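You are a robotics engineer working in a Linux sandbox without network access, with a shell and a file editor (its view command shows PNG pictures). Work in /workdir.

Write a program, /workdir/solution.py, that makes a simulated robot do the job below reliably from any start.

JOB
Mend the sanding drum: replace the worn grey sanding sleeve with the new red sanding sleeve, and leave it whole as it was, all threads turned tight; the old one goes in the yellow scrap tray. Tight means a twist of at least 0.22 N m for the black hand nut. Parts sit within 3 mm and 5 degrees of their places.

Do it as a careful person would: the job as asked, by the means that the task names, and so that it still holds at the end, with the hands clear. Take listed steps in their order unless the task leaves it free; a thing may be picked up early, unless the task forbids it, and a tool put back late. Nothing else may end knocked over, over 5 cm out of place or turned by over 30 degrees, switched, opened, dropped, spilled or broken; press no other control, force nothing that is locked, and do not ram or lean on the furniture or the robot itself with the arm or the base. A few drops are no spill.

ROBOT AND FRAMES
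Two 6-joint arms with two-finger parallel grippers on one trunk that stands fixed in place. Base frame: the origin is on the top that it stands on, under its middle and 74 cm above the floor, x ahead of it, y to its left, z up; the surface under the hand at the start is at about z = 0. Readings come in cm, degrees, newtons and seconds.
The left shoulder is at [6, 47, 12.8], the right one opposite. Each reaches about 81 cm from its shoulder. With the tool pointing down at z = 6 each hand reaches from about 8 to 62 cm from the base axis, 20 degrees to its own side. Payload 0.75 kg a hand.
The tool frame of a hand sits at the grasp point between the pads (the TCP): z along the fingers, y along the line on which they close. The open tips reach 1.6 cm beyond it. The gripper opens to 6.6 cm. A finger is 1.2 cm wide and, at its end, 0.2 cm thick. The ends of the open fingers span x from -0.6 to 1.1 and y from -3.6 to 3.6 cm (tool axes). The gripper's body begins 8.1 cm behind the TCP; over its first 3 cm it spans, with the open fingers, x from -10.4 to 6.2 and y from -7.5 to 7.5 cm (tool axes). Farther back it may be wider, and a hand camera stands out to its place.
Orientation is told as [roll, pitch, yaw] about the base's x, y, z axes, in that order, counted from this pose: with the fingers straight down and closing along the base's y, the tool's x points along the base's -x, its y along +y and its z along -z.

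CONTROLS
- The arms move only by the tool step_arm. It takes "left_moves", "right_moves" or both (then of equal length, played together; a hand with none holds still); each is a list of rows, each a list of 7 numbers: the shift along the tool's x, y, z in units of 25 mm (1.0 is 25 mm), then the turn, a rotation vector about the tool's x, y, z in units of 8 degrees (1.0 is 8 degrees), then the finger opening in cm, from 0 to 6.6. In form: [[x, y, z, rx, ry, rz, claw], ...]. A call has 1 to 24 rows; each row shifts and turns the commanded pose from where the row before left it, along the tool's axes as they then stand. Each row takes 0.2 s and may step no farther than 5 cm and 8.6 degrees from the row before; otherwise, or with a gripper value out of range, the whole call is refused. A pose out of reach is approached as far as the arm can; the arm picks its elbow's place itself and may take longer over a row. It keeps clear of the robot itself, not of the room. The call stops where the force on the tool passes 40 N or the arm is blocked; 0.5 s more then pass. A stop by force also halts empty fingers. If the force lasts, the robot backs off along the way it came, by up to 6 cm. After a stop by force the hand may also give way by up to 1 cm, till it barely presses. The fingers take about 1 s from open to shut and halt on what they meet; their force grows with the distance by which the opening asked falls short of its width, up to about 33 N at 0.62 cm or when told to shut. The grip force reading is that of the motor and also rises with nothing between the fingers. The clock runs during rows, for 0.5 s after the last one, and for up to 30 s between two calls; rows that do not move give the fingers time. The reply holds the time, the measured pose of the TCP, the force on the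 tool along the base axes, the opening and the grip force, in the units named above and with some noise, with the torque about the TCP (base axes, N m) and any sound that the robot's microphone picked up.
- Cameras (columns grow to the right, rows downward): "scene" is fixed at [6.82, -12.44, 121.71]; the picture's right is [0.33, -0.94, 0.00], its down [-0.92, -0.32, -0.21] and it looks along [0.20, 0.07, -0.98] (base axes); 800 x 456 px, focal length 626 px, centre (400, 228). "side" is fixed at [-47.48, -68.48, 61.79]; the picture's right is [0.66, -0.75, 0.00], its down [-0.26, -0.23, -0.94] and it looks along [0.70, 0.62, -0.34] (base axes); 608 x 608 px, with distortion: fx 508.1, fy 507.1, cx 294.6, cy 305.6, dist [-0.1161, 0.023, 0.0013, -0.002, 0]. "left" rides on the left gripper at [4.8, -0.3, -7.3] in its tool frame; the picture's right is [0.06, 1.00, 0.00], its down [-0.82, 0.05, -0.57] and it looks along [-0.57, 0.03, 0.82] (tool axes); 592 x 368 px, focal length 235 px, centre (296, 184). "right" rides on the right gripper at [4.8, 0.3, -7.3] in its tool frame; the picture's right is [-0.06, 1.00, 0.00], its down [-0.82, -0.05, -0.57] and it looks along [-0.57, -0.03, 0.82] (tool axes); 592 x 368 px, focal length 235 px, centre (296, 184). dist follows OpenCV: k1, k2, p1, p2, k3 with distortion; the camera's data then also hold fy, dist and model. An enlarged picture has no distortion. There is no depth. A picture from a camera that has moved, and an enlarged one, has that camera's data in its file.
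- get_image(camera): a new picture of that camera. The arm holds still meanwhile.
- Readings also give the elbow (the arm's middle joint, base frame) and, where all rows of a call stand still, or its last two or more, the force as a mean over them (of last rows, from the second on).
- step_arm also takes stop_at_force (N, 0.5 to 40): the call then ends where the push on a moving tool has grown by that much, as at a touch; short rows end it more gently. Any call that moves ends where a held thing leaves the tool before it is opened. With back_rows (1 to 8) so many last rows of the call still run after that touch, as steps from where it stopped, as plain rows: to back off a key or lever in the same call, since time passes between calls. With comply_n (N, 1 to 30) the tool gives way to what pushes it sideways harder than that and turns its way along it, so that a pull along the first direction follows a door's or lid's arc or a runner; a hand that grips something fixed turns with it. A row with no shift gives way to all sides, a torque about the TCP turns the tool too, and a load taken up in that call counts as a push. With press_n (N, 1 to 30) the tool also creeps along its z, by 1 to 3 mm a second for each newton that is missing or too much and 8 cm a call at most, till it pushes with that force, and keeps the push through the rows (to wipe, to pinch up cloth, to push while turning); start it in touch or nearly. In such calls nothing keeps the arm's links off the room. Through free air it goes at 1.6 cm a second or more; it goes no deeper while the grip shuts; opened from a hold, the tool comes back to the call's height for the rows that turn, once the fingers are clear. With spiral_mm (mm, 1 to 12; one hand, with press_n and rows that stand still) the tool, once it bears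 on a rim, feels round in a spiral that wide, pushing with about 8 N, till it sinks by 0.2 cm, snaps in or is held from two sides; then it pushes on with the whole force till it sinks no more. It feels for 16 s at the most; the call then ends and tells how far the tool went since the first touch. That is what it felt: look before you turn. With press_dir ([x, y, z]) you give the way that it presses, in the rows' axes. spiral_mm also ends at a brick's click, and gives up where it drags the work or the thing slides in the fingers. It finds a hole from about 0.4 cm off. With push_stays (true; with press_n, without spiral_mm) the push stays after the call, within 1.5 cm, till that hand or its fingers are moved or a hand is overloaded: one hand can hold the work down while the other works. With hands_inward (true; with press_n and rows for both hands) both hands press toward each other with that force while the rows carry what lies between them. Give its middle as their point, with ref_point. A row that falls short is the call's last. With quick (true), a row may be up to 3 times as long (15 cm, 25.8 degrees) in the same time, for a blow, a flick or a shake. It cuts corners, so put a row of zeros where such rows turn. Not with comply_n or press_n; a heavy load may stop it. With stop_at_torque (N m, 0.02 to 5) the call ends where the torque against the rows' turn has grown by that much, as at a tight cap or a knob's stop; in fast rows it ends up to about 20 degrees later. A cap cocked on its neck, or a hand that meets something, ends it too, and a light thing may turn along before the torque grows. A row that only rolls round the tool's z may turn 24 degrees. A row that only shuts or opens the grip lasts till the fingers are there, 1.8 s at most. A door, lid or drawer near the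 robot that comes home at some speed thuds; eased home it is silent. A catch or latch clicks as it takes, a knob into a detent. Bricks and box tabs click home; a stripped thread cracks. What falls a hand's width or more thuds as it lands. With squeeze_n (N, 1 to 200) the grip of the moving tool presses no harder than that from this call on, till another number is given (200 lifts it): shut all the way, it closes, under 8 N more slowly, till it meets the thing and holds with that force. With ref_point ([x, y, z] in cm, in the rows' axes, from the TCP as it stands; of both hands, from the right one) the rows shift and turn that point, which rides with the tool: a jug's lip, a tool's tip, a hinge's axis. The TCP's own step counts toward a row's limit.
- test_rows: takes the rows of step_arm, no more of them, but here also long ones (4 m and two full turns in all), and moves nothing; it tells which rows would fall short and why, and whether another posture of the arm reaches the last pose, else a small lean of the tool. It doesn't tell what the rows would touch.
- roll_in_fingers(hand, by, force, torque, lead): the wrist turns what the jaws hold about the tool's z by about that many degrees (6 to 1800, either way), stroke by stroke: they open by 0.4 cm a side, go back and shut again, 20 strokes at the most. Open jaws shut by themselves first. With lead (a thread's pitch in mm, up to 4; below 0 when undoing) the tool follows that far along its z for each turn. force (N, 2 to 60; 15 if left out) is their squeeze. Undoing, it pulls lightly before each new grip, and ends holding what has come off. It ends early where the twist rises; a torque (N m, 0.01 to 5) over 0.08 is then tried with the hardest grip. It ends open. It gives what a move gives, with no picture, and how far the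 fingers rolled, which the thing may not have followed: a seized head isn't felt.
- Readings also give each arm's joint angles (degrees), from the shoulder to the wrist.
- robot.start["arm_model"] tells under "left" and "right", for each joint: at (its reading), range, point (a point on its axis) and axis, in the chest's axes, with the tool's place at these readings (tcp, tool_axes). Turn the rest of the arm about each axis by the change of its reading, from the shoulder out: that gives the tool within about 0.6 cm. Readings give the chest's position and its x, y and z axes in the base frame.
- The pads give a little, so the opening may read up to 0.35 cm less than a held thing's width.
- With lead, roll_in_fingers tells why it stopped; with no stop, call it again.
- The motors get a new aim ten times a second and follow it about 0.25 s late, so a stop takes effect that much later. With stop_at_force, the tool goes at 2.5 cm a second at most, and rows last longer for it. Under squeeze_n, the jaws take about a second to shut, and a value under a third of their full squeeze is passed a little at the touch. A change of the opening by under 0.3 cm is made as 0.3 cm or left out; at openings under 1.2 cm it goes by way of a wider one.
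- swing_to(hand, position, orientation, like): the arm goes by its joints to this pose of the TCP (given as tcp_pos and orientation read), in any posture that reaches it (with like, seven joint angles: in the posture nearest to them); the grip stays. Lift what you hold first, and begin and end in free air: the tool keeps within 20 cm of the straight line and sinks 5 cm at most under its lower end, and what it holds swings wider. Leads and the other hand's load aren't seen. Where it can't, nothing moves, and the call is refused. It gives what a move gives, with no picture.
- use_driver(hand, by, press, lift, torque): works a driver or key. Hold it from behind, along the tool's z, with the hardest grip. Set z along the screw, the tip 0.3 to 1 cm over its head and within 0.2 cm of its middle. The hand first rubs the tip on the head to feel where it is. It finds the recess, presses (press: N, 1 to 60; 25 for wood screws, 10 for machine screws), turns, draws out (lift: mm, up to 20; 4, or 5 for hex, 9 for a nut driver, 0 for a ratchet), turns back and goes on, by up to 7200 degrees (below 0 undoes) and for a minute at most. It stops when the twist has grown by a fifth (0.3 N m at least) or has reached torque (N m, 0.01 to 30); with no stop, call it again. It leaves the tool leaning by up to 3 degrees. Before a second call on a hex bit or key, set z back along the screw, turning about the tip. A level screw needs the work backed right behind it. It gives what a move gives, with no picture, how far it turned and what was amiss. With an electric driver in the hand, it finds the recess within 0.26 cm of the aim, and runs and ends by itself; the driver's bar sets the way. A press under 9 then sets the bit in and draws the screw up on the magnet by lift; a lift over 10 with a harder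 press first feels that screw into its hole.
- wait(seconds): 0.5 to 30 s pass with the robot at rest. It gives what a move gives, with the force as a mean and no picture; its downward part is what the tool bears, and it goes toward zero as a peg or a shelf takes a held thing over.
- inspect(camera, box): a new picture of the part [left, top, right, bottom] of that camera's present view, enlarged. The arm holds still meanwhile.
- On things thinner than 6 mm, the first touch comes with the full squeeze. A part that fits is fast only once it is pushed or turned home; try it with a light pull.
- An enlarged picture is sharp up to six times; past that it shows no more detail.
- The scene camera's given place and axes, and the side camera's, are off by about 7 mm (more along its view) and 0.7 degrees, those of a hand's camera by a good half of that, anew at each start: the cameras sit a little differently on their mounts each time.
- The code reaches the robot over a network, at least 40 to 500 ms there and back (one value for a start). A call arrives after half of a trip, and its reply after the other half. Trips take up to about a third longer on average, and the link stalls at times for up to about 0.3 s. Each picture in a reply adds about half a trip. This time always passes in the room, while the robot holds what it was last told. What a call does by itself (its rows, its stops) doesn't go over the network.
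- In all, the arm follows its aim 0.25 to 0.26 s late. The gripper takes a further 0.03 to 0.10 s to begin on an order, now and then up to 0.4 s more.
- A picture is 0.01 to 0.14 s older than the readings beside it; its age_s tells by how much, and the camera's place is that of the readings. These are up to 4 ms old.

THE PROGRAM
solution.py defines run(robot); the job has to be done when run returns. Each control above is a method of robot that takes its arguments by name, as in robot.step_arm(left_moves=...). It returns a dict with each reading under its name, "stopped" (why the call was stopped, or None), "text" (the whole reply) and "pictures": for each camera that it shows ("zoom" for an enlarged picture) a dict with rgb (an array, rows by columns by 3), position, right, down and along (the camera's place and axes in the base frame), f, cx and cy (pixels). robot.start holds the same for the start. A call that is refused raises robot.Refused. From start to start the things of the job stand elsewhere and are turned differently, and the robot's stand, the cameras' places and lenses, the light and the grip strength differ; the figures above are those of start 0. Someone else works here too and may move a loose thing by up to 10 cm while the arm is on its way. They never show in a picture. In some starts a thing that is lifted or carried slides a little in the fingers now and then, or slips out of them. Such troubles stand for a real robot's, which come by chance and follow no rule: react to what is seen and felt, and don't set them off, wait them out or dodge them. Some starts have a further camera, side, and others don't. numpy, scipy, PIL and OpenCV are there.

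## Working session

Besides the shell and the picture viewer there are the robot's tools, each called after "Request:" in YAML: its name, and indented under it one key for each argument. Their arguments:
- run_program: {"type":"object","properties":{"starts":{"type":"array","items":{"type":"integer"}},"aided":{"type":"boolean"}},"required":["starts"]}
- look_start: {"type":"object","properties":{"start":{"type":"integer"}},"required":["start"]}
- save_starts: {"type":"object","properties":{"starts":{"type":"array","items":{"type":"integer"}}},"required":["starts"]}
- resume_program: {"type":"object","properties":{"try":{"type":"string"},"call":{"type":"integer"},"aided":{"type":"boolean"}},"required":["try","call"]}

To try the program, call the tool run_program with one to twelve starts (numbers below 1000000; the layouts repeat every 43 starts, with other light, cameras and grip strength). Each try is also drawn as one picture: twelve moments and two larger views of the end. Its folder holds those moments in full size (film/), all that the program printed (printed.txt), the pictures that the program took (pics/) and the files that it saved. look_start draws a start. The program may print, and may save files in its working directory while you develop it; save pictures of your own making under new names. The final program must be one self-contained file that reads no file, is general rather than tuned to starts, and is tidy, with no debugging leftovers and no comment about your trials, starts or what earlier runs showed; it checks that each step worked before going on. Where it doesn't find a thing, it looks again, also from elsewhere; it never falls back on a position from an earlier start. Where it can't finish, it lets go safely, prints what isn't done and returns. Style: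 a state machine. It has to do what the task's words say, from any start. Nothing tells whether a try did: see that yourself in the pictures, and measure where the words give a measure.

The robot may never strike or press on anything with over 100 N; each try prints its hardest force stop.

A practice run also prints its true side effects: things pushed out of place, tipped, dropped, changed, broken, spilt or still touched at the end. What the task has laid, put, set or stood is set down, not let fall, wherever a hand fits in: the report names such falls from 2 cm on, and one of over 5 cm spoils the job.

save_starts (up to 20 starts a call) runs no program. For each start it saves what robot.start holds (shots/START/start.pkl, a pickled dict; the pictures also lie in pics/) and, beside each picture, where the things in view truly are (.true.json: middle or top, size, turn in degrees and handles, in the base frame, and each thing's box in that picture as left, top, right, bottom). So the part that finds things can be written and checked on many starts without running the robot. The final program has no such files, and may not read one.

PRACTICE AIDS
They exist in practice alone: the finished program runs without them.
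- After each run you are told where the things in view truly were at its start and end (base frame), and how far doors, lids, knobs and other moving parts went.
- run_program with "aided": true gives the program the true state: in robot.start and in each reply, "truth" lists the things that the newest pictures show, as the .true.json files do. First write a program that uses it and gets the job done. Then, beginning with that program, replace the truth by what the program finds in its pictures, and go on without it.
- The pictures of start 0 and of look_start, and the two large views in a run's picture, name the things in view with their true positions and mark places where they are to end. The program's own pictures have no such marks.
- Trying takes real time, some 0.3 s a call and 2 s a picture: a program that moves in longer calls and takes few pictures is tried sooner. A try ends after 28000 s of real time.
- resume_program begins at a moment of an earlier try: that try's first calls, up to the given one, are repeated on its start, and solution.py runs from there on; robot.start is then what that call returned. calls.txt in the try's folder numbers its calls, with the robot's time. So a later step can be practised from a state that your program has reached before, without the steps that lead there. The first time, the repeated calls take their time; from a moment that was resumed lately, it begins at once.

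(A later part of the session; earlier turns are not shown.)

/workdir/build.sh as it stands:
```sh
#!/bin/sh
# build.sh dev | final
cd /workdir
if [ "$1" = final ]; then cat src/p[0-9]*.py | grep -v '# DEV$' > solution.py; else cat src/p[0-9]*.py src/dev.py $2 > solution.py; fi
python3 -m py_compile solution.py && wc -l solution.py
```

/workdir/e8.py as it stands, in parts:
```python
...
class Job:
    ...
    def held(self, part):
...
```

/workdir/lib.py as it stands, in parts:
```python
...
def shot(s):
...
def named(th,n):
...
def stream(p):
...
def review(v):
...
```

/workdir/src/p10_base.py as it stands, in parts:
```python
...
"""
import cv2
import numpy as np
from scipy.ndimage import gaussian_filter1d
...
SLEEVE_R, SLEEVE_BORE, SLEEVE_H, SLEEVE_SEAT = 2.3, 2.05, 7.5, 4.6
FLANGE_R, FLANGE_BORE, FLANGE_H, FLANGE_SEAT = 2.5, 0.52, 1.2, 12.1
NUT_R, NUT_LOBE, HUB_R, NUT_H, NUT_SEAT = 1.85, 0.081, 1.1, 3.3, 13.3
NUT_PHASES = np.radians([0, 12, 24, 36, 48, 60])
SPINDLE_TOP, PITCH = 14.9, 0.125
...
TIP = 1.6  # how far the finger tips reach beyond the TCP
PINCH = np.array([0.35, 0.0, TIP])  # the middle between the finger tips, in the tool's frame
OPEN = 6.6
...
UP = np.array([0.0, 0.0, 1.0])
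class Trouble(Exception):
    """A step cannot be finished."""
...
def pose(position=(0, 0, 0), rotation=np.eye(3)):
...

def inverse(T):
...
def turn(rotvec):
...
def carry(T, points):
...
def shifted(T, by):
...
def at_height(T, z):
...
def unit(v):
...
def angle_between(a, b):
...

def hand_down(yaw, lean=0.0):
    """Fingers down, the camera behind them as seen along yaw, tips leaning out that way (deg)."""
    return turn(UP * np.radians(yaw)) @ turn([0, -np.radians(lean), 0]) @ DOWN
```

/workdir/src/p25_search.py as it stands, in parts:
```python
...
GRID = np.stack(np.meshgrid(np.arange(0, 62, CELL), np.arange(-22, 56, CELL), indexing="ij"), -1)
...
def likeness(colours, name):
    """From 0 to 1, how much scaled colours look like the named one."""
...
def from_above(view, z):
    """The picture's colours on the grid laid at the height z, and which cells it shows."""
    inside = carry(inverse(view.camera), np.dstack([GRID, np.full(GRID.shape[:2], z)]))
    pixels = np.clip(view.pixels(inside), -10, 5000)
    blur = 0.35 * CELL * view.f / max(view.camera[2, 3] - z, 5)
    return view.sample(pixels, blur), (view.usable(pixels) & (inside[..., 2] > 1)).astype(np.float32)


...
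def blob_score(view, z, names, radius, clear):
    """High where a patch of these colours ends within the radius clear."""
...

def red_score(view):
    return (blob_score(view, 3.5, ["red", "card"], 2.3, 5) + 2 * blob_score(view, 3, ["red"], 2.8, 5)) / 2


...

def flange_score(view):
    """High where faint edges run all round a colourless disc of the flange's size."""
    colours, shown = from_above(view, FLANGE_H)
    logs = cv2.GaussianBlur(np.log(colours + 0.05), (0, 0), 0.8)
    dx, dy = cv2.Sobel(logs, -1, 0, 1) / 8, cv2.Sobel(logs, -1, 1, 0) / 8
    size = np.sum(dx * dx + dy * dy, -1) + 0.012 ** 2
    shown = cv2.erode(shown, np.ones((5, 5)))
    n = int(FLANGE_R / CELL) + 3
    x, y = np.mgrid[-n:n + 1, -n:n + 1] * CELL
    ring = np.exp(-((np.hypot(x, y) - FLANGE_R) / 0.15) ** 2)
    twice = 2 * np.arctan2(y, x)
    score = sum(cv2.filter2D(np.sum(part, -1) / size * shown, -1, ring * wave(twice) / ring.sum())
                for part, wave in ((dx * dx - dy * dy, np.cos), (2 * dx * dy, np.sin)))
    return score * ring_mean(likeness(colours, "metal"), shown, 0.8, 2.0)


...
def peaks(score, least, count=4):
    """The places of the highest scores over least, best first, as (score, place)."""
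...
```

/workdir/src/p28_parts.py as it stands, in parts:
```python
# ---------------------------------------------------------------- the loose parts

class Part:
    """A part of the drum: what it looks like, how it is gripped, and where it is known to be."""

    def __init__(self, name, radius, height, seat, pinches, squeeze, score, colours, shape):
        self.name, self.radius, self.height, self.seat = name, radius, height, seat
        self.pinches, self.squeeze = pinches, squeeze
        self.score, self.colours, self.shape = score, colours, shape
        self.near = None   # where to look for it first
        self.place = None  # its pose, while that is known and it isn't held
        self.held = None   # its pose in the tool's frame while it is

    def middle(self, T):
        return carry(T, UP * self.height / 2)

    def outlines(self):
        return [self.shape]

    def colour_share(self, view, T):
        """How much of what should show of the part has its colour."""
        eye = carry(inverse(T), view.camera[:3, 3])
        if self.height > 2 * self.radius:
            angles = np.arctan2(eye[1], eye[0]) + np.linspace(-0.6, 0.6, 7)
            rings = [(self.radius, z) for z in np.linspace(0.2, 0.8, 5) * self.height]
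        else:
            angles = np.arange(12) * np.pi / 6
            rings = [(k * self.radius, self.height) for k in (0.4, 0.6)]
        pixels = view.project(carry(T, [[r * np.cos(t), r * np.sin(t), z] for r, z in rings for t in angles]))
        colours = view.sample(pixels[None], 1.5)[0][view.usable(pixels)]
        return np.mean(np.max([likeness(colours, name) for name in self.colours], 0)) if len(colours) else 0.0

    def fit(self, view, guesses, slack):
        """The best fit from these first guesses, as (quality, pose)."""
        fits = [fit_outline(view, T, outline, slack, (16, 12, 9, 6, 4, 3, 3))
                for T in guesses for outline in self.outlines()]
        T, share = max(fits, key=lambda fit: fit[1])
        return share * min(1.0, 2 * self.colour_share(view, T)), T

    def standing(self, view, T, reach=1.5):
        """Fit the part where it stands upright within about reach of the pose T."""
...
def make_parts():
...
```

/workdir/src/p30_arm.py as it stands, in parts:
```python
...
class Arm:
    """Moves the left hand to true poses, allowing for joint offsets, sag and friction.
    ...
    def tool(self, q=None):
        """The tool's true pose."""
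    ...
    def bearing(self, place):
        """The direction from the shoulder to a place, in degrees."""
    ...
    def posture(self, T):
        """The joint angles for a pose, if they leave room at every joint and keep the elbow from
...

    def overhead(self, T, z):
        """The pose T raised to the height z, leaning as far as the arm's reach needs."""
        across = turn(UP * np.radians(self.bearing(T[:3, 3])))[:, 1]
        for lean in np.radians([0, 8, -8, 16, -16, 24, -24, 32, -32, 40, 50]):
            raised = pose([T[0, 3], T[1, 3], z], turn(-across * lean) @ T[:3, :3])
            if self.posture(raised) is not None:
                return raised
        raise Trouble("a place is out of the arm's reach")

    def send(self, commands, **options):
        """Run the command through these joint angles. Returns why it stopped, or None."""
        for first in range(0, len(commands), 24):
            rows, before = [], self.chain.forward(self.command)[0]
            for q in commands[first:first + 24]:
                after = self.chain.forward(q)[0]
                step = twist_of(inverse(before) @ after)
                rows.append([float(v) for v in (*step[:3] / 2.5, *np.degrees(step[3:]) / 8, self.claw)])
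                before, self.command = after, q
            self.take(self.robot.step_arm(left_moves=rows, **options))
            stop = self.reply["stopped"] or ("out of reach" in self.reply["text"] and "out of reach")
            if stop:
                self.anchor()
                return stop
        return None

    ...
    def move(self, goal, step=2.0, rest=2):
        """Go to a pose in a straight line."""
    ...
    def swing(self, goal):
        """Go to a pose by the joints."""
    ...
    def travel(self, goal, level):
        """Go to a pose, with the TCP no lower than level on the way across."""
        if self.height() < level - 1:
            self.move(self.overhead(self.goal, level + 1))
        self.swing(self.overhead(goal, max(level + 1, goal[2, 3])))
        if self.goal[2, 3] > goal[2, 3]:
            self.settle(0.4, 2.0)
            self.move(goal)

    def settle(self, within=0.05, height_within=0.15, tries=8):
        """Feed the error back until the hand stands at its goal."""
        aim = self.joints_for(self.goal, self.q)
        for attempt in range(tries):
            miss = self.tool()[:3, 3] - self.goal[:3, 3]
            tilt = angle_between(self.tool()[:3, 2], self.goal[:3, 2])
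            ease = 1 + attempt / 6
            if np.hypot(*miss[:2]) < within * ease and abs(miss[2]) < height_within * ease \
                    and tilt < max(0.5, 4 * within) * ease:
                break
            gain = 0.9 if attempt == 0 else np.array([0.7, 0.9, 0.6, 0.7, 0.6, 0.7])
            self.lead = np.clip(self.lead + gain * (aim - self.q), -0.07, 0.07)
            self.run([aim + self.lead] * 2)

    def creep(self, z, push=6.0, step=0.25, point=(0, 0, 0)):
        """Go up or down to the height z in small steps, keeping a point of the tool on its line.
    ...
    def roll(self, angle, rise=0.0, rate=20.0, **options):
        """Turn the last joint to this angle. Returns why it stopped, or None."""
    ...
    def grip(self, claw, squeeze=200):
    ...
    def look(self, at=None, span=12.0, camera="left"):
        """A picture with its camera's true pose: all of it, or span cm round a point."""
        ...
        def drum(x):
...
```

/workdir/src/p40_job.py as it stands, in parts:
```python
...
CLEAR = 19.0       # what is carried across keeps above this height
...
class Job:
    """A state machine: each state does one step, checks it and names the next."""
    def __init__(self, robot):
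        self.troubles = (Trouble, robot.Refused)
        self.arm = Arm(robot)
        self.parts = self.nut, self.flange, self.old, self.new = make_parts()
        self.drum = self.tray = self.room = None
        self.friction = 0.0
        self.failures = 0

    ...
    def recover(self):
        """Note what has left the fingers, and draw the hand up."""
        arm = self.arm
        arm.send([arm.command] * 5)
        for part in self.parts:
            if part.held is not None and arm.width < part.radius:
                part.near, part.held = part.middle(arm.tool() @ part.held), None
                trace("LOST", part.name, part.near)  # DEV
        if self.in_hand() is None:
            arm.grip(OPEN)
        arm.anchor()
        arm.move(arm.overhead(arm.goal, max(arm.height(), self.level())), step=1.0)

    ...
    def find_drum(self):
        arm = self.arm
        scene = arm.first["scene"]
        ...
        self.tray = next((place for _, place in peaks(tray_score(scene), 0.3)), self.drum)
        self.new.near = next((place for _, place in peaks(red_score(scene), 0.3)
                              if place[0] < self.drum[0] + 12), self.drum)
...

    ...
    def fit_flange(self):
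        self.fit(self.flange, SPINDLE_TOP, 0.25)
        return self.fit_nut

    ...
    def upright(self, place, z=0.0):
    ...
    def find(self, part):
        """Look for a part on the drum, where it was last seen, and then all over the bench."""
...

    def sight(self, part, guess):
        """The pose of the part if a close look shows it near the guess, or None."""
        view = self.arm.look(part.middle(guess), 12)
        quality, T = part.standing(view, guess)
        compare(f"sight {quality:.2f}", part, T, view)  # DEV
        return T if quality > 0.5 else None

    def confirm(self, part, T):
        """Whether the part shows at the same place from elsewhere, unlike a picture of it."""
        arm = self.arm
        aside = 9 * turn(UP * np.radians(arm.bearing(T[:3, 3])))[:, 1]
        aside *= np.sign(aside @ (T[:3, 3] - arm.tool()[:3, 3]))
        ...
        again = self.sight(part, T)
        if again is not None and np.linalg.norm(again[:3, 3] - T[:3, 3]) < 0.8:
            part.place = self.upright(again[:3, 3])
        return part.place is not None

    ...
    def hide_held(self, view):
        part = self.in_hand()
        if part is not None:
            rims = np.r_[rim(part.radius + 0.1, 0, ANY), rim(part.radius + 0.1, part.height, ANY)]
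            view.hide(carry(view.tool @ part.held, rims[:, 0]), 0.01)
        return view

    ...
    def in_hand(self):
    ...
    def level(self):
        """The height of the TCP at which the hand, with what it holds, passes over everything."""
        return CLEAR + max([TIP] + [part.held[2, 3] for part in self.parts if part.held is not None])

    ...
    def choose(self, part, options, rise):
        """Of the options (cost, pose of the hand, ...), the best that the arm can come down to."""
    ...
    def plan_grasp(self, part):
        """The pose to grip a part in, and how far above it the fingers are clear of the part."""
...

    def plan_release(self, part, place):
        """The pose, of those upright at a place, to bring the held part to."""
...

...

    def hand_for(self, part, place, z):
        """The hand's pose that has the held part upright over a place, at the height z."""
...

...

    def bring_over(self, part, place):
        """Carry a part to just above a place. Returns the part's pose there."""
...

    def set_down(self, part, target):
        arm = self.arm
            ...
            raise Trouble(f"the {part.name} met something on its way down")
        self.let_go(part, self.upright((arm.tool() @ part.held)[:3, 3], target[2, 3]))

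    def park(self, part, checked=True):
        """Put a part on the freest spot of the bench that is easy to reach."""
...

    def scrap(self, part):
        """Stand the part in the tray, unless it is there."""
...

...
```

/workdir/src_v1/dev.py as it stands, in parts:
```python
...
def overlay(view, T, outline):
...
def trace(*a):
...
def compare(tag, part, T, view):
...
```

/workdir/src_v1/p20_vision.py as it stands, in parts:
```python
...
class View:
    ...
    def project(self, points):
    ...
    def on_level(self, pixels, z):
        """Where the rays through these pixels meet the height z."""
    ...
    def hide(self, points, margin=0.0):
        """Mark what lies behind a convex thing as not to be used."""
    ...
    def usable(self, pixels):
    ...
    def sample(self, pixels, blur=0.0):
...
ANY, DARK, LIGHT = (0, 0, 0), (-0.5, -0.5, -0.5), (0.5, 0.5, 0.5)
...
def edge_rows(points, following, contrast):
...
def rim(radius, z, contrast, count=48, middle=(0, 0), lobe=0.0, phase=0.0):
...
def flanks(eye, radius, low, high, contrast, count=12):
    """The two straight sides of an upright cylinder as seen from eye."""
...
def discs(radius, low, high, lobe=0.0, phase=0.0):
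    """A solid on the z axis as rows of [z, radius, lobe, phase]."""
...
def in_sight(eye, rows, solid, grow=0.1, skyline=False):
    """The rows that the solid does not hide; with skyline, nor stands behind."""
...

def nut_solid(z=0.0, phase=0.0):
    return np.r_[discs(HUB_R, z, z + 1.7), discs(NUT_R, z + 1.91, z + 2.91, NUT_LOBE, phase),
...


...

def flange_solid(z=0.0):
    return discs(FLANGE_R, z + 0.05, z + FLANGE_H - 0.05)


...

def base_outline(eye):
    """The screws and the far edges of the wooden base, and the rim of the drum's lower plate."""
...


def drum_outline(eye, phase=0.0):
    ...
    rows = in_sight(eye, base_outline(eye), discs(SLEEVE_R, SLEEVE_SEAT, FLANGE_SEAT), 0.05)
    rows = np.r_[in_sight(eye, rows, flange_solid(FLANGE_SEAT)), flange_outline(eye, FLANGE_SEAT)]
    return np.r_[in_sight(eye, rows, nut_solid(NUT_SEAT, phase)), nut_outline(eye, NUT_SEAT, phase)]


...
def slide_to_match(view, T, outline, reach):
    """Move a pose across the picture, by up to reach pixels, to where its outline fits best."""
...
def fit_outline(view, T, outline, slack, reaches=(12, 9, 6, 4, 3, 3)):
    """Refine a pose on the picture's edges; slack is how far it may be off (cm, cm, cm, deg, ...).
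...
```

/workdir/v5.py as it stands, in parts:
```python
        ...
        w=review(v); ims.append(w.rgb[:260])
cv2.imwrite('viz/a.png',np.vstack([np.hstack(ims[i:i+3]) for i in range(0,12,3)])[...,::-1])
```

```bash
cd /workdir && python3 - <<'E'
def sub(f,a,b):
    s=open(f).read(); assert s.count(a)==1,(f,a,s.count(a)); open(f,'w').write(s.replace(a,b))
def between(f,a,b,new):
    s=open(f).read(); i=s.index(a); j=s.index(b,i); open(f,'w').write(s[:i]+new+s[j:])
sub('src/p10_base.py','2.5, 0.52, 1.2, 12.1','2.5, 0.54, 1.2, 12.1\nCHAMFER = 0.08')
sub('src/p10_base.py','def hand_down','''def tilt_of(T):
    return angle_between(T[:3, 2], UP)


def hand_down''')
f='src/p20_vision.py'
between(f,'def flange_solid','def base_outline','''def fallen_nut_outline(eye):
    """The nut's skyline from any side: that of its hub and that of its head, less their overlap."""
    ahead = unit(UP * NUT_H / 2 - eye)
    across = unit(np.cross(ahead, [0.1, 0.2, 1.0]))

    def flat(points):
        rays = (points - eye) @ np.c_[across, np.cross(ahead, across), ahead]
        return (1000 * rays[:, :2] / rays[:, 2:]).astype(np.float32)
    hulls = [piece[cv2.convexHull(flat(piece), clockwise=True, returnPoints=False)[:, 0]]
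             for piece in NUT_PIECES]
    rows = []
    for hull, other in zip(hulls, hulls[::-1]):
        steps = np.roll(hull, -1, 0) - hull
        along = np.r_[0, np.cumsum(np.linalg.norm(steps, axis=1))]
        at = np.arange(0, along[-1], 0.2)
        index = np.searchsorted(along, at, "right") - 1
        points = hull[index] + unit(steps[index]) * (at - along[index])[:, None]
        free = [cv2.pointPolygonTest(flat(other), p.tolist(), False) < 0 for p in flat(points)]
        rows.append(edge_rows(points, points + 0.01 * unit(steps[index]), DARK)[free])
    return np.concatenate(rows)


def facing(eye, ring):
    return np.sum(ring[:, 0, :2] * (eye[:2] - ring[:, 0, :2]), 1) > 0


def sleeve_outline(eye):
    rows = [flanks(eye, SLEEVE_R, 0.0, SLEEVE_H, ANY)]
    for z, end_seen in ((0.0, eye[2] < 0), (SLEEVE_H, eye[2] > SLEEVE_H)):
        ring = rim(SLEEVE_R, z, ANY)
        rows.append(ring[facing(eye, ring) | end_seen])
    if eye[2] > SLEEVE_H:
        rows.append(rim(SLEEVE_BORE, SLEEVE_H, DARK, 36))
    return np.concatenate(rows)


def flange_outline(eye):
    face = rim(FLANGE_R - CHAMFER, FLANGE_H, ANY)
    upper, lower = rim(FLANGE_R, FLANGE_H - CHAMFER, ANY), rim(FLANGE_R, CHAMFER, ANY)
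    near = facing(eye, upper)
    return np.r_[face[near], lower[near], upper[~near], rim(FLANGE_BORE, FLANGE_H, ANY, 16)]


''')
sub(f,'''    rows = np.r_[in_sight(eye, rows, flange_solid(FLANGE_SEAT)), flange_outline(eye, FLANGE_SEAT)]
''','''    low, high = FLANGE_SEAT + 0.05, NUT_SEAT - 0.05
    flange, rims = discs(FLANGE_R, low, high), np.r_[rim(FLANGE_R, low, ANY), rim(FLANGE_R, high, ANY)]
    rows = np.r_[in_sight(eye, rows, flange), in_sight(eye, rims, flange, -0.005, True)]
''')
between(f,'def nut_solid','def fallen_nut_outline','''def can(radius, low, high):
    """Points on the two rims of a cylinder."""
    return np.r_[rim(radius, low, ANY), rim(radius, high, ANY)][:, 0]


def nut_head(z=0.0, phase=0.0):
    return np.concatenate([rim(k * NUT_R, z + h, DARK, 60, lobe=NUT_LOBE, phase=phase)
                           for h, k in ((HUB_H, 1), (HUB_H + 1, 1), (NUT_H, NUT_CROWN))])


NUT_PIECES = can(HUB_R, 0.0, HUB_H), nut_head()[:, 0]


def nut_solid(z=0.0, phase=0.0):
    head = discs(NUT_R, z + HUB_H, z + HUB_H + 1, NUT_LOBE, phase)
    return np.r_[discs(HUB_R, z, z + HUB_H - 0.2), head, [[z + NUT_H, NUT_CROWN * NUT_R, NUT_LOBE, phase]]]


def nut_outline(eye, z=0.0, phase=0.0):
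    return in_sight(eye, nut_head(z, phase), nut_solid(z, phase), -0.005, True)


''')
sub('src/p10_base.py','NUT_R, NUT_LOBE, HUB_R, NUT_H, NUT_SEAT = 1.85, 0.081, 1.1, 3.3, 13.3','NUT_R, NUT_LOBE, NUT_CROWN, NUT_H, NUT_SEAT = 1.85, 0.081, 0.815, 3.3, 13.3\nHUB_R, HUB_H = 1.1, 1.91')

open('src/p28_parts.py','w').write('''# ---------------------------------------------------------------- the loose parts

class Part:
    """A part of the drum: what it looks like, how it is gripped, and where it is known to be.

    pinches are heights on the part for the finger tips, best first; waist is the height of its
    thickest place; falls are the (tilt, yaw) in which it may lie after a fall.
    """
    falls = ()

    def __init__(self):
        self.near = None   # where to look for it first
        self.place = None  # its pose, while that is known and it isn't held
        self.held = None   # its pose in the tool's frame while it is

    def middle(self, T):
        return carry(T, UP * self.height / 2)

    def resting(self, place, rotation):
        """The pose with this rotation that rests on the bench with its middle over a place."""
        T = pose(place - rotation @ UP * self.height / 2, rotation)
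        return shifted(T, -UP * carry(T, self.points)[:, 2].min())

    def colour_share(self, view, T):
        """How much of what should show of the part has its colour."""
        pixels = view.project(carry(T, self.spots(carry(inverse(T), view.camera[:3, 3]))))
        colours = view.sample(pixels[None], 1.5)[0][view.usable(pixels)]
        if not len(colours):
            return 0.0
        return np.mean(np.max([likeness(colours, name) for name in self.colours], 0))

    def spots(self, eye):
        return np.concatenate([rim(k * self.radius, self.height, ANY, 12)[:, 0] for k in (0.4, 0.6)])

    def fit(self, view, guesses, slack, outlines=None):
        """The best fit from these first guesses, as (quality, pose)."""
        fits = [fit_outline(view, T, outline, slack, (16, 12, 9, 6, 4, 3, 3))
                for T in guesses for outline in outlines or self.outlines]
        T, share = max(fits, key=lambda fit: fit[1])
        return share * min(1.0, 2 * self.colour_share(view, T)), T

    def slide(self, view, T, outline):
        """The pose moved along the bench, by up to about 1.5 cm, to where the outline fits best."""
        middle = self.middle(T)
        reach = min(150, 1.5 * view.f / np.linalg.norm(middle - view.camera[:3, 3]))
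        seen = view.project(self.middle(slide_to_match(view, T, outline, reach)))
        return shifted(T, view.on_level(seen, middle[2])[0] - middle)

    def standing(self, view, T):
        """Fit the part where it stands upright near the pose T."""
        guesses = [T] + [self.slide(view, T, outline) for outline in self.outlines[::3]]
        return self.fit(view, guesses, [0.5, 0.5, 0.2, 0.7, 0.7, 10])

    def fallen(self, view, place):
        """Fit the part where it has fallen over near a place."""
        poses = [self.resting(place, Rotation.from_euler("yz", fall, degrees=True).as_matrix())
                 for fall in self.falls]
        guesses = [self.slide(view, T, self.fallen_outline) for T in poses]
        return self.fit(view, guesses, [0.3, 0.5, 0.3, 8, 3, 8], [self.fallen_outline])


class Nut(Part):
    name, colours = "nut", ["black"]
    radius, height, seat, waist = 2.0, NUT_H, NUT_SEAT, 2.4
    pinches, squeeze = (1.4,), 25
    points = np.concatenate(NUT_PIECES)
    outlines = [partial(nut_outline, phase=phase) for phase in NUT_PHASES]
    fallen_outline = staticmethod(fallen_nut_outline)
    falls = ([(tilt, yaw) for tilt in (-72, -90) for yaw in range(0, 360, 20)]
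             + [(180, yaw) for yaw in range(0, 72, 12)])

    def score(self, view):
        return blob_score(view, 2.2, self.colours, 1.6, 3)


class Flange(Part):
    name, colours = "flange", ["metal"]
    radius, height, seat = FLANGE_R, FLANGE_H, FLANGE_SEAT
    pinches, squeeze = (0.25,), 20
    points = can(FLANGE_R, 0.0, FLANGE_H)
    outlines = [flange_outline]

    def score(self, view):
        return flange_score(view)


class Sleeve(Part):
    radius, height, seat, waist = SLEEVE_R, SLEEVE_H, SLEEVE_SEAT, SLEEVE_H / 2
    pinches, squeeze = (4.0, 5.0, 5.8), 16
    points = can(SLEEVE_R, 0.0, SLEEVE_H)
    outlines = [sleeve_outline]
    fallen_outline = staticmethod(sleeve_outline)
    falls = [(-90, yaw) for yaw in range(0, 180, 15)]

    def spots(self, eye):
        angles = np.arctan2(eye[1], eye[0]) + np.linspace(-0.6, 0.6, 7)
        return [[self.radius * np.cos(t), self.radius * np.sin(t), z]
                for z in np.linspace(0.2, 0.8, 5) * self.height for t in angles]


class WornSleeve(Sleeve):
    name, colours = "worn sleeve", ["grey", "card"]

    def score(self, view):
        return blob_score(view, 3.0, ["grey", "black"], 2.3, 5)


class NewSleeve(Sleeve):
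    name, colours = "new sleeve", ["red"]

    def score(self, view):
        return blob_score(view, 3.5, ["red", "card"], 2.3, 5) / 2 + blob_score(view, 3, ["red"], 2.8, 5)


''')
between('src/p25_search.py','def red_score','def flange_score','')
sub('src/p10_base.py','import cv2\n','from functools import partial\n\nimport cv2\n')
f='src/p30_arm.py'
between(f,'    def overhead(self, T, z):','    def send','''    def overhead(self, T, z):
        """The pose T raised to the height z, and as upright as the arm's reach allows."""
        across = turn(UP * np.radians(self.bearing(T[:3, 3])))[:, 1]
        straight = Rotation.align_vectors([-UP], [T[:3, 2]])[0].as_matrix() @ T[:3, :3]
        for lean in np.radians([0, 8, -8, 16, -16, 24, -24, 32, -32, 40, 50]):
            raised = pose([T[0, 3], T[1, 3], z], turn(-across * lean) @ straight)
            if self.posture(raised) is not None:
                return raised
        raise Trouble("a place is out of the arm's reach")

''')
between(f,'        self.swing(self.overhead(goal, max(level','    def settle','''        if goal[2, 3] >= level + 1:
            self.swing(goal)
        else:
            self.swing(self.overhead(goal, level + 1))
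            self.settle(0.4, 2.0)
            self.move(goal)

''')
f='src/p40_job.py'
sub(f,'make_parts()','Nut(), Flange(), WornSleeve(), NewSleeve()')
sub(f,'peaks(red_score(scene), 0.3)','peaks(self.new.score(scene), 0.3)')
sub(f,'self.fit(self.flange, SPINDLE_TOP, 0.25)','self.fit(self.flange, SPINDLE_TOP, 0.4)')
between(f,'    def sight(self, part, guess):','    def confirm','''    def sight(self, part, guess):
        """The pose of the part if a close look shows it near the guess, or None."""
        middle = part.middle(guess)
        view = self.arm.look(middle, 12)
        quality, T = part.standing(view, self.upright(middle))
        if quality < 0.75 and part.falls:
            quality, T = max((quality, T), part.fallen(view, middle), key=lambda fit: fit[0])
        compare(f"sight {quality:.2f}", part, T, view)  # DEV
        return T if quality > 0.5 else None

''')
sub(f,'''        if again is not None and np.linalg.norm(again[:3, 3] - T[:3, 3]) < 0.8:
            part.place = self.upright(again[:3, 3])''','''        if again is not None and np.linalg.norm((part.middle(again) - part.middle(T))[:2]) < 0.8:
            part.place = again if tilt_of(again) > 30 else self.upright(again[:3, 3])''')
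between(f,'            rims = np.r_[rim(part.radius','        return view','''            view.hide(carry(view.tool @ part.held, part.points), 0.025)
''')
sub(f,'''        return CLEAR + max([TIP] + [part.held[2, 3] for part in self.parts if part.held is not None])''','''        part = self.in_hand()
        return CLEAR + (TIP if part is None else max(TIP, carry(part.held, part.points)[:, 2].max()))''')
between(f,'    def plan_release','    def hand_for','''    def plan_release(self, part, place, rotation):
        """The pose to bring the held part to, of those with any yaw that rest at a place."""
        options = []
        for yaw in range(-150, 181, 30):
            spin = turn(UP * np.radians(self.arm.bearing(place) + yaw))
            target = shifted(part.resting(place, spin @ rotation), UP * place[2])
            options.append((abs(yaw) / 150, target @ inverse(part.held), target))
        return self.choose(part, options, 5.5)[1]

    def hold(self, part):
        """Have the part upright in the fingers, picking it up from wherever it is."""
        arm = self.arm
        if part.held is not None:
            return
        for _ in range(4):
            if part.place is None:
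                self.find(part)
            if tilt_of(part.place) < 30:
                break
            self.turn_up(part)
        else:
            raise Trouble(f"the {part.name} doesn't stay upright")
        T, rise = self.plan_grasp(part)
        arm.travel(shifted(T, UP * rise), self.level())
        arm.settle(0.15, 0.3)
        place, part.near, part.place = part.place, part.place[:3, 3], None
        if place[2, 3] < 4:
            seen = self.sight(part, place)
            if seen is None or tilt_of(seen) > 30:
                part.place = seen
                raise Trouble(f"the {part.name} isn't as it was")
            T, place = shifted(T, seen[:3, 3] - place[:3, 3]), seen
            arm.move(shifted(T, UP * rise))
        self.close_on(part, T)
        T = arm.tool()
        part.held = inverse(T) @ pose(place[:3, 3], turn(UP * np.arctan2(-T[0, 1], T[1, 1])))
        part.held[1, 3] = 0
        if place[2, 3] > 4:
            entry = FLANGE_SEAT if part.seat < 5 else SPINDLE_TOP
            if not arm.creep(arm.height() + entry + 0.6 - place[2, 3], push=8, step=0.6):
                part.held = None
                raise Trouble(f"the {part.name} sticks on the drum")
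        else:
            arm.move(shifted(arm.goal, UP * 4), step=1.0)
        self.measure(part)

    def close_on(self, part, T):
        """Come down to the pose T and shut the fingers on the part."""
        arm = self.arm
        arm.move(shifted(T, UP), step=1.0)
        arm.settle(0.1, 0.3)
        if not arm.creep(T[2, 3], point=PINCH) and arm.height() > T[2, 3] + 0.3:
            raise Trouble(f"the fingers met something at the {part.name}")
        if abs(arm.grip(0, part.squeeze) - 2 * part.radius + 0.2) > 0.45:
            raise Trouble(f"the fingers missed the {part.name}")

    def turn_up(self, part):
        """Turn a fallen part toward upright by up to a right angle, and put it on a free spot."""
        arm, options = self.arm, []
        lying, part.near, part.place = part.place, part.middle(part.place), None
        tilt, waist = tilt_of(lying), carry(lying, UP * part.waist)
        step = min(tilt, 95)
        heading = np.degrees(np.arctan2(lying[1, 2], lying[0, 2]))
        headings = range(0, 360, 30) if tilt > 135 else [heading, heading + 180][:1 + part.reversible]
        for heading in headings:
            axis = Rotation.from_euler("yz", [tilt, heading], degrees=True).as_matrix()
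            for yaw in (0, 180):
                for lean in (-0.5 * step, -0.35 * step):
                    R = hand_down(heading, lean) @ turn(UP * np.radians(yaw))
                    T = pose(waist + R[:, 2] * min(1.2, waist[2] - 0.6) - R @ PINCH, R)
                    options.append((lean / 20, T, pose(waist - axis[:, 2] * part.waist, axis)))
        T, lying = self.choose(part, options, 6)
        arm.travel(shifted(T, UP * 6), self.level())
        arm.settle(0.15, 0.3)
        self.close_on(part, T)
        part.held = inverse(arm.tool()) @ lying
        arm.move(shifted(arm.goal, UP * 6), step=1.0)
        target = self.bring_over(part, self.free_spot(), turn([0, np.radians(tilt - step), 0]))
        self.set_down(part, target)
        part.place = None

''')
between(f,'    def bring_over','    def set_down','''    def bring_over(self, part, place, rotation=np.eye(3)):
        """Carry a part to just above a place. Returns the part's pose there."""
        target = self.plan_release(part, place, rotation)
        self.arm.travel(shifted(target, UP * 5.5) @ inverse(part.held), self.level())
        return target

''')
sub(f,"self.upright((arm.tool() @ part.held)[:3, 3], target[2, 3]))","at_height(pose((arm.tool() @ part.held)[:3, 3], target[:3, :3]), target[2, 3]))")
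between(f,'    def park(self','    def scrap(self','''    def free_spot(self):
        """The freest spot of the bench that is easy to reach."""
        room = np.minimum(self.room, 10)
        for part in self.parts:
            if part.place is not None:
                room = np.minimum(room, np.linalg.norm(GRID - part.place[:2, 3], axis=-1) - part.radius)
        reach = np.linalg.norm(GRID - self.arm.chain.shoulder[:2], axis=-1)
        away = np.linalg.norm(GRID - self.drum[:2], axis=-1)
        return peaks(room - 0.05 * away - np.maximum(0, abs(reach - 38) - 9), -99, 1)[0][1]

    def park(self, part):
        self.hold(part)
        target = self.bring_over(part, self.free_spot())
        self.measure(part)
        self.set_down(part, target)

''')
sub(f,'''                if self.in_hand() is None:
                    return
                self.park(self.in_hand(), checked=False)''','''                part = self.in_hand()
                if part is None:
                    return
                self.set_down(part, self.bring_over(part, self.free_spot()))''')
sub('src/p28_parts.py','    falls = ()\n','    falls, reversible = (), False\n')
sub('src/p28_parts.py',"    falls = [(-90, yaw) for yaw in range(0, 180, 15)]","    falls, reversible = [(-90, yaw) for yaw in range(0, 180, 15)], True")
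E
cat > src/dev_drop.py <<'E'

# deliberate drops, to practise the recovery
import zlib
DROPS = []
_measure = Job.measure
def measure(self, part):
    if not hasattr(self, 'plan_'):
        rng = np.random.default_rng(zlib.crc32(self.arm.first['scene'].rgb.tobytes()[:30000]))
        self.plan_ = {'nut': [rng.choice([60, 100, 170]), rng.uniform(0, 360)], 'new sleeve': [90, rng.uniform(0, 360)], 'worn sleeve': [90, rng.uniform(0, 360)]}
    arm = self.arm
    if part.name in self.plan_:
        tilt, yaw = self.plan_.pop(part.name)
        spot = self.free_spot()
        arm.travel(pose(spot + UP * 12, hand_down(arm.bearing(spot) + (yaw % 180 - 90), 0)), self.level())
        R = turn(arm.goal[:3, 1] * np.radians(35 if yaw > 180 else -35)) @ arm.goal[:3, :3]
        if arm.posture(pose(spot + UP * 8, R)) is not None: arm.move(pose(spot + UP * (7 if part.name != 'nut' else tilt / 12), R))
        arm.grip(OPEN); arm.grip(0)
        trace('DROP', part.name, tilt, yaw)
    return _measure(self, part)
Job.measure = measure
E
./build.sh dev src/dev_drop.py; python3 - <<'E'
from lib import *
import time
# regression of the upright fits on recorded views
parts={p.name:p for p in (Nut(),Flange(),WornSleeve(),NewSleeve())}
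for v in list(stream('runs/015_start22/views.pkl')):
    if v['tag'].startswith('sight') and float(v['tag'].split()[1])>.44:
        p=parts[v['part']]; w=review(v); t=time.time(); q,T=p.standing(w,shifted(v['T'],[.5,.5,0])); t1=time.time()
        f=p.fallen(w,p.middle(v['T'])) if p.falls else (0,T)
        print(v['tag'],p.name,round(q,2),(T-v['T'])[:3,3],'fallen',round(f[0],2),tilt_of(f[1]).round(),round(t1-t,2),round(time.time()-t1,2))
E
```

```text
1522 solution.py
sight 0.95 new sleeve 0.98 [ 0.   -0.01 -0.02] fallen 0.05 89.0 0.03 0.18
sight 0.88 new sleeve 0.89 [ 0.   -0.   -0.01] fallen 0.21 90.0 0.03 0.18
sight 0.95 new sleeve 0.94 [-0. -0.  0.] fallen 0.07 91.0 0.03 0.15
sight 0.59 flange 0.67 [ 0.01 -0.04 -0.03] fallen 0 0.0 0.03 0.0
sight 0.48 flange 0.55 [-0.01 -0.04 -0.02] fallen 0 0.0 0.03 0.0
sight 0.55 flange 0.77 [ 0.01 -0.01  0.01] fallen 0 0.0 0.03 0.0
sight 0.46 flange 0.58 [-0.01 -0.04 -0.01] fallen 0 0.0 0.03 0.0
sight 0.45 flange 0.65 [-0.04 -0.02  0.01] fallen 0 0.0 0.03 0.0
sight 0.59 flange 0.86 [ 0.02 -0.06 -0.02] fallen 0 0.0 0.02 0.0
sight 0.52 flange 0.55 [-0.01 -0.04 -0.01] fallen 0 0.0 0.03 0.0
sight 0.60 flange 0.6 [ 0.03 -0.04 -0.05] fallen 0 0.0 0.03 0.0
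sight 0.80 nut 0.82 [-0.01  0.02  0.05] fallen 0.49 179.0 0.19 2.22
sight 0.75 nut 0.75 [-0.   -0.   -0.01] fallen 0.4 72.0 0.18 2.28
sight 0.90 nut 0.89 [-0.    0.01  0.02] fallen 0.39 179.0 0.17 2.14
```

```bash
cd /workdir && python3 - <<'E'
def sub(f,a,b):
    s=open(f).read(); assert s.count(a)==1,(f,a,s.count(a)); open(f,'w').write(s.replace(a,b))
def between(f,a,b,new):
    s=open(f).read(); i=s.index(a); j=s.index(b,i); open(f,'w').write(s[:i]+new+s[j:])
between('src/p20_vision.py','def flange_outline','def base_outline','''def flange_outline(eye):
    lower = rim(FLANGE_R, CHAMFER, ANY)
    return np.r_[rim(FLANGE_R - CHAMFER, FLANGE_H, ANY), rim(FLANGE_BORE, FLANGE_H, ANY, 16),
                 lower[facing(eye, lower)]]


''')
sub('src/p10_base.py','CHAMFER = 0.08','CHAMFER = 0.06')
E
python3 - <<'E'
from lib import *
d,th=shot(0)
class R: start=d
arm=Arm(R)
for lean in (45,36,25):
  print('lean',lean)
  for r in (25,32,40,48,55,60):
    row=''
    for h in range(0,360,30):
        ok=[all(arm.posture(pose([6+r*.64,47-r*.77,z],hand_down(h-50,-lean)@turn(UP*np.radians(y)))) is not None for z in (3,9)) for y in (0,180)]
        row+=' '+''.join('x' if o else '.' for o in ok)
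    print(r,row)
E
```

```text
lean 45
25  x. x. xx xx xx .. .. .. xx xx xx x.
32  x. x. xx xx xx xx .. xx xx xx xx x.
40  .. xx xx xx xx xx .x xx xx xx xx xx
48  .. .. xx xx xx xx .x xx xx xx xx ..
55  .. .. .. xx xx xx .x xx xx xx .. ..
60  .. .. .. .. xx xx .x xx xx .. .. ..
lean 36
25  x. x. xx xx xx .. .. .. xx xx xx x.
32  x. x. xx xx xx xx .x xx xx xx xx x.
40  x. xx xx xx xx xx .x xx xx xx xx xx
48  .. .. xx xx xx xx .x xx xx xx xx ..
55  .. .. .. xx xx xx .x xx xx xx .. ..
60  .. .. .. .. xx xx .x xx xx .. .. ..
lean 25
25  x. x. xx xx xx xx .. xx xx xx xx x.
32  x. x. xx xx xx xx .x xx xx xx xx x.
40  x. xx xx xx xx xx .x xx xx xx xx xx
48  x. xx xx xx xx xx .x xx xx xx xx xx
55  .. .. .. xx xx xx .x xx xx xx .. ..
60  .. .. .. .. xx xx .x xx xx .. .. ..
```

```bash
cd /workdir && python3 - <<'E'
def sub(f,a,b):
    s=open(f).read(); assert s.count(a)==1,(f,a,s.count(a)); open(f,'w').write(s.replace(a,b))
def between(f,a,b,new):
    s=open(f).read(); i=s.index(a); j=s.index(b,i); open(f,'w').write(s[:i]+new+s[j:])
f='src/p40_job.py'
between(f,'    def turn_up(self, part):','    def hand_for','''    def turn_up(self, part):
        """Put a fallen part on a free spot, turned toward upright by about a right angle at most.

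        The hand leans one way to take it and the other way to put it down. Where the arm can't
        lean so, the part is only laid down afresh, across the arm.
        """
        arm, options = self.arm, []
        lying, part.near, part.place = part.place, part.middle(part.place), None
        tilt, waist = tilt_of(lying), carry(lying, UP * part.waist)
        heading = np.degrees(np.arctan2(lying[1, 2], lying[0, 2]))
        headings = range(0, 360, 30) if tilt > 135 else [heading, heading + 180][:1 + part.reversible]
        for heading, yaw, step in product(headings, (0, 180), (min(tilt, 95), 0)):
            axes = Rotation.from_euler("yz", [tilt, heading], degrees=True).as_matrix()
            R = hand_down(heading, -step / 2) @ turn(UP * np.radians(yaw))
            T = pose(waist + R[:, 2] * min(1.2, waist[2] - 0.6) - R @ PINCH, R)
            options.append((-step / 20, T, pose(waist - axes[:, 2] * part.waist, axes), step))
        T, lying, step = self.choose(part, options, 6)
        arm.travel(shifted(T, UP * 6), self.level())
        arm.settle(0.15, 0.3)
        self.close_on(part, T)
        part.held = inverse(arm.tool()) @ lying
        arm.move(shifted(arm.goal, UP * 6), step=1.0)
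        axes = Rotation.from_euler("yz", [tilt - step, 90], degrees=True).as_matrix()
        self.set_down(part, self.bring_over(part, self.free_spot(), axes))
        part.place = None

''')
sub(f,'for _ in range(4):\n            if part.place is None','for _ in range(5):\n            if part.place is None')
sub('src/p10_base.py','from functools import partial\n','from functools import partial\nfrom itertools import product\n')
E
./build.sh dev src/dev_drop.py
```

```text
1523 solution.py
```

Request:
run_program:
  starts: [24,25,26]
  aided: true

```text
start 24: the program ran to its end; ended at 969 s after 402 calls; force stops 0; side effects: none; picture: runs/016_start24/film.png
truly, at the start (base frame, cm): new red sanding sleeve middle [43.7, 3.1, 3.8], turned -166.0 degrees; aluminium drum flange middle [35.8, 19.7, 12.7], turned -90.0 degrees; black hand nut middle [35.8, 19.7, 15.0], turned -90.0 degrees; worn grey sanding sleeve middle [35.8, 19.7, 8.4], turned -90.0 degrees; yellow scrap tray top [30.8, 39.3, 0.4], turned -80.0 degrees; yellow scrap tray middle [30.8, 39.3, 1.8], turned -80.0 degrees; leaflet middle [59.2, -39.8, 13.3], turned -90.0 degrees; leaflet middle [55.8, 34.8, 13.3], turned -93.0 degrees; cork backing block middle [26.8, -16.8, 1.5], turned -90.0 degrees
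truly, at the end (base frame, cm): new red sanding sleeve middle [43.7, 3.1, 3.8], turned -166.0 degrees; aluminium drum flange middle [35.8, 19.7, 12.7], turned -90.0 degrees; black hand nut middle [11.2, 19.9, 2.0], turned -76.0 degrees; worn grey sanding sleeve middle [35.8, 19.7, 8.4], turned -90.0 degrees; yellow scrap tray top [30.8, 39.3, 0.4], turned -80.0 degrees; leaflet middle [59.2, -39.8, 13.3], turned -90.0 degrees; cork backing block middle [26.8, -16.8, 1.5], turned -90.0 degrees
unscrew_nut: the nut has left the fingers
park_nut: the nut isn't in sight
park_nut: the nut isn't in sight
park_nut: the nut isn't in sight
park_nut: the nut isn't in sight
park_nut: the nut isn't in sight
park_nut: the arm stopped: out of reach
Not done: park nut, park flange, scrap old sleeve, fit new sleeve, fit flange, fit nut, screw nut down, tighten nut, inspect work

start 25: the program ran to its end; ended at 2003 s after 1008 calls; force stops 0; side effects: none; picture: runs/016_start25/film.png
truly, at the start (base frame, cm): new red sanding sleeve middle [36.8, 7.8, 3.8], turned 155.0 degrees; aluminium drum flange middle [30.8, 14.7, 12.7], turned -90.0 degrees; black hand nut middle [30.8, 14.7, 15.0], turned -90.0 degrees; worn grey sanding sleeve middle [30.8, 14.7, 8.4], turned -90.0 degrees; yellow scrap tray top [17.2, 30.0, 0.4], turned -74.0 degrees; leaflet middle [54.2, -44.8, 13.3], turned -90.0 degrees; yellow scrap tray middle [17.2, 30.0, 1.8], turned -74.0 degrees; cork backing block middle [21.8, -21.8, 1.5], turned -90.0 degrees; turned cherry bowl middle [34.8, -16.3, 2.8], turned -90.0 degrees; leaflet middle [52.9, 14.7, 13.3], turned -86.0 degrees
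truly, at the end (base frame, cm): new red sanding sleeve middle [36.8, 7.8, 3.8], turned 155.0 degrees; aluminium drum flange middle [30.8, 14.7, 12.7], turned -90.0 degrees; black hand nut middle [17.0, 11.8, 2.0], turned -75.0 degrees; worn grey sanding sleeve middle [30.8, 14.7, 8.4], turned -90.0 degrees; yellow scrap tray top [17.2, 30.0, 0.4], turned -74.0 degrees; yellow scrap tray middle [17.2, 30.0, 1.8], turned -74.0 degrees; leaflet middle [54.2, -44.8, 13.3], turned -90.0 degrees; leaflet middle [52.9, 14.7, 13.3], turned -86.0 degrees; turned cherry bowl middle [34.8, -16.3, 2.8], turned -90.0 degrees; cork backing block middle [21.8, -21.8, 1.5], turned -90.0 degrees
unscrew_nut: the nut has left the fingers
park_nut: the nut isn't as it was
park_nut: the arm stopped: out of reach
park_nut: the nut doesn't stay upright
park_nut: the nut doesn't stay upright
park_nut: the nut doesn't stay upright
park_nut: the nut doesn't stay upright
Not done: park nut, park flange, scrap old sleeve, fit new sleeve, fit flange, fit nut, screw nut down, tighten nut, inspect work

start 26: the program ran to its end; ended at 1751 s after 796 calls; force stops 0; side effects: none; picture: runs/016_start26/film.png
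truly, at the start (base frame, cm): new red sanding sleeve middle [31.3, 1.6, 3.8], turned 49.0 degrees; aluminium drum flange middle [30.8, 14.7, 12.7], turned -90.0 degrees; black hand nut middle [30.8, 14.7, 15.0], turned -90.0 degrees; worn grey sanding sleeve middle [30.8, 14.7, 8.4], turned -90.0 degrees; yellow scrap tray top [30.1, 30.1, 0.4], turned -72.0 degrees; yellow scrap tray middle [30.1, 30.1, 1.8], turned -72.0 degrees; leaflet middle [54.2, -44.8, 13.3], turned -90.0 degrees; leaflet middle [50.4, 14.9, 13.3], turned -89.0 degrees; cork backing block middle [21.8, -21.8, 1.5], turned -90.0 degrees; turned cherry bowl middle [34.8, -16.3, 2.8], turned -90.0 degrees
truly, at the end (base frame, cm): new red sanding sleeve middle [31.3, 1.6, 3.8], turned 49.0 degrees; aluminium drum flange middle [30.8, 14.7, 12.7], turned -90.0 degrees; black hand nut middle [17.7, 5.8, 2.0], turned -77.0 degrees; worn grey sanding sleeve middle [30.8, 14.7, 8.4], turned -90.0 degrees; yellow scrap tray top [30.1, 30.1, 0.4], turned -72.0 degrees; leaflet middle [50.4, 14.9, 13.3], turned -89.0 degrees; yellow scrap tray middle [30.1, 30.1, 1.8], turned -72.0 degrees; leaflet middle [54.2, -44.8, 13.3], turned -90.0 degrees; cork backing block middle [21.8, -21.8, 1.5], turned -90.0 degrees; turned cherry bowl middle [34.8, -16.3, 2.8], turned -90.0 degrees
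find_drum: the hand's camera doesn't show the fingers clearly
unscrew_nut: the nut has left the fingers
park_nut: the nut isn't in sight
park_nut: the nut isn't in sight
park_nut: the nut isn't in sight
park_nut: the nut isn't in sight
park_nut: the nut isn't in sight
park_nut: the nut isn't in sight
Not done: park nut, park flange, scrap old sleeve, fit new sleeve, fit flange, fit nut, screw nut down, tighten nut, inspect work
```

```bash
cd /workdir && grep -E "^# (sight|plan|put|TROUBLE|LOST|DROP)" runs/016_start25/trace.txt | head -24 | cut -c1-130; grep -E "^# (sight)" runs/016_start2{4,6}/trace.txt -h | awk '{print}' | sort -k3 -r | head -8 | cut -c1-130; grep -h "out of reach" runs/016_start2{4,5}/trace.txt | cut -c1-330 | head; grep fingers runs/01[3456]_start*/trace.txt | grep '# fingers' | awk '{print $3}' | sort | head -8
cat > v8.py <<'E'
from lib import *
import sys
ims=[]; P=Nut()
for s in (24,25,26):
    vs=[v for v in stream(f'runs/016_start{s}/views.pkl') if v['tag'].startswith('sight') and v['part']=='nut' and np.linalg.norm(v['T'][:2,3]-named(v['truth'],'nut')['centre'][:2])<3]
    for v in vs[:6]:
        w=review(v); im=overlay(w,v['T'],fallen_nut_outline); c=w.project(P.middle(v['T'])).astype(int)
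        im=cv2.resize(cv2.getRectSubPix(im,(200,200),(float(c[0]),float(c[1]))),(260,260)); cv2.putText(im,f"{v['tag']} {tilt_of(v['T']):.0f} c{P.colour_share(w,v['T']):.1f}",(3,14),0,.5,(255,0,255),1); ims.append(im)
ims+=[ims[0]*0]*(-len(ims)%6)
cv2.imwrite('viz/a.png',np.vstack([np.hstack(ims[i:i+6]) for i in range(0,len(ims),6)])[...,::-1])
E
python3 v8.py
```

```text
# DROP nut 170 35.105294514075574
# TROUBLE unscrew_nut the nut has left the fingers
# LOST nut [16.18 10.56 13.21]
# sight 0.73 nut [20.71 18.07  1.59] 179.0 | true [21.0, 19.0, 1.7] 180 
# sight 0.58 nut [20.74 18.24  1.63] 0.0 | true [21.0, 19.0, 1.7] 180 
# plan nut 0.0 1.7 [ 63.   7. 123.  -4.  52.  -1.]
# sight 0.70 nut [20.79 18.09  1.64] 179.0 | true [21.0, 19.0, 1.7] 180 
# TROUBLE park_nut the nut isn't as it was
# sight 0.76 nut [20.73 18.08  1.63] 179.0 | true [21.0, 19.0, 1.7] 180 
# sight 0.74 nut [20.69 18.06  1.64] 179.0 | true [21.0, 19.0, 1.7] 180 
# plan nut -4.8 -0.1 [ 81.  31. 101. -32.  90. 151.]
# plan nut 0.2 2.1 [ 97.  17. 126. -69.  56. -50.]
# put 0.0610138182107125
# sight 0.61 nut [16.88 10.6   1.74] 89.0 | true [17.3, 11.5, 2.0] 90 
# sight 0.70 nut [16.87 10.63  1.72] 91.0 | true [17.3, 11.5, 2.0] 90 
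# plan nut 0.0 2.2 [ 72.  17. 110.  -4.  55.  58.]
# plan nut 0.2 2.0 [ 72.  16. 111.  -4.  55.  57.]
# put -0.2928666395212338
# sight 0.65 nut [16.57 10.87  1.75] 89.0 | true [17.0, 11.8, 2.0] 90 
# sight 0.47 nut [16.81 11.    1.76] 90.0 | true [17.0, 11.8, 2.0] 90 
# sight 0.31 nut [2.11 3.8  1.66] 176.0 | true [17.0, 11.8, 2.0] 90 
# sight 0.25 nut [30.62 14.62  1.66] 0.0 | true [17.0, 11.8, 2.0] 90 
# sight 0.00 nut [60.8  13.4   1.65] 0.0 | true [17.0, 11.8, 2.0] 90 
# sight 0.46 nut [16.83 10.57  1.85] 90.0 | true [17.0, 11.8, 2.0] 90 
# sight 0.83 nut [18.01  5.07  1.39] 78.0 | true [17.7, 5.8, 2.0] 90 
# sight 0.78 nut [17.99  5.06  1.41] 77.0 | true [17.7, 5.8, 2.0] 90 
# sight 0.76 nut [18.05  5.19  1.37] 77.0 | true [17.8, 5.9, 2.0] 90 
# sight 0.76 nut [17.94  5.48  1.79] 90.0 | true [17.8, 5.9, 2.0] 90 
# sight 0.75 nut [18.02  5.36  1.8 ] 90.0 | true [17.8, 5.8, 2.0] 90 
# sight 0.74 nut [48.64 -0.38  1.57] 72.0 | true [17.7, 5.8, 2.0] 90 
# sight 0.74 nut [48.62 -0.36  1.57] 72.0 | true [17.8, 5.9, 2.0] 90 
# sight 0.74 nut [18.07  5.17  1.37] 77.0 | true [17.8, 5.9, 2.0] 90 
399 step_arm n24  t964.7 [-2.76, 8.66, 28.79] [2.2, 0.8, -103.5] F[2.3, 9.9, -7.2] Mz0.01 w6.58 g0.0 ["left hand out of reach, approached as far as the arm can: row 23 (row 23: the arm would meet the robot's body; short by 0.3 cm and 0.0 degrees)"]
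# TROUBLE park_nut the arm stopped: out of reach
177 step_arm n6  t379.1 [-3.44, 3.97, 28.78] [4.0, 2.1, -103.4] F[4.2, 15.0, -10.4] Mz-0.02 w6.59 g0.1 ["left hand out of reach, approached as far as the arm can: row 3 (row 3: the arm would meet the robot's body; short by 1.0 cm and 1.0 degrees)"]
# TROUBLE park_nut the arm stopped: out of reach
0.43333333333333335
0.5084745762711864
0.6833333333333333
0.711864406779661
0.8
0.8448275862068966
0.8620689655172413
0.864406779661017
```

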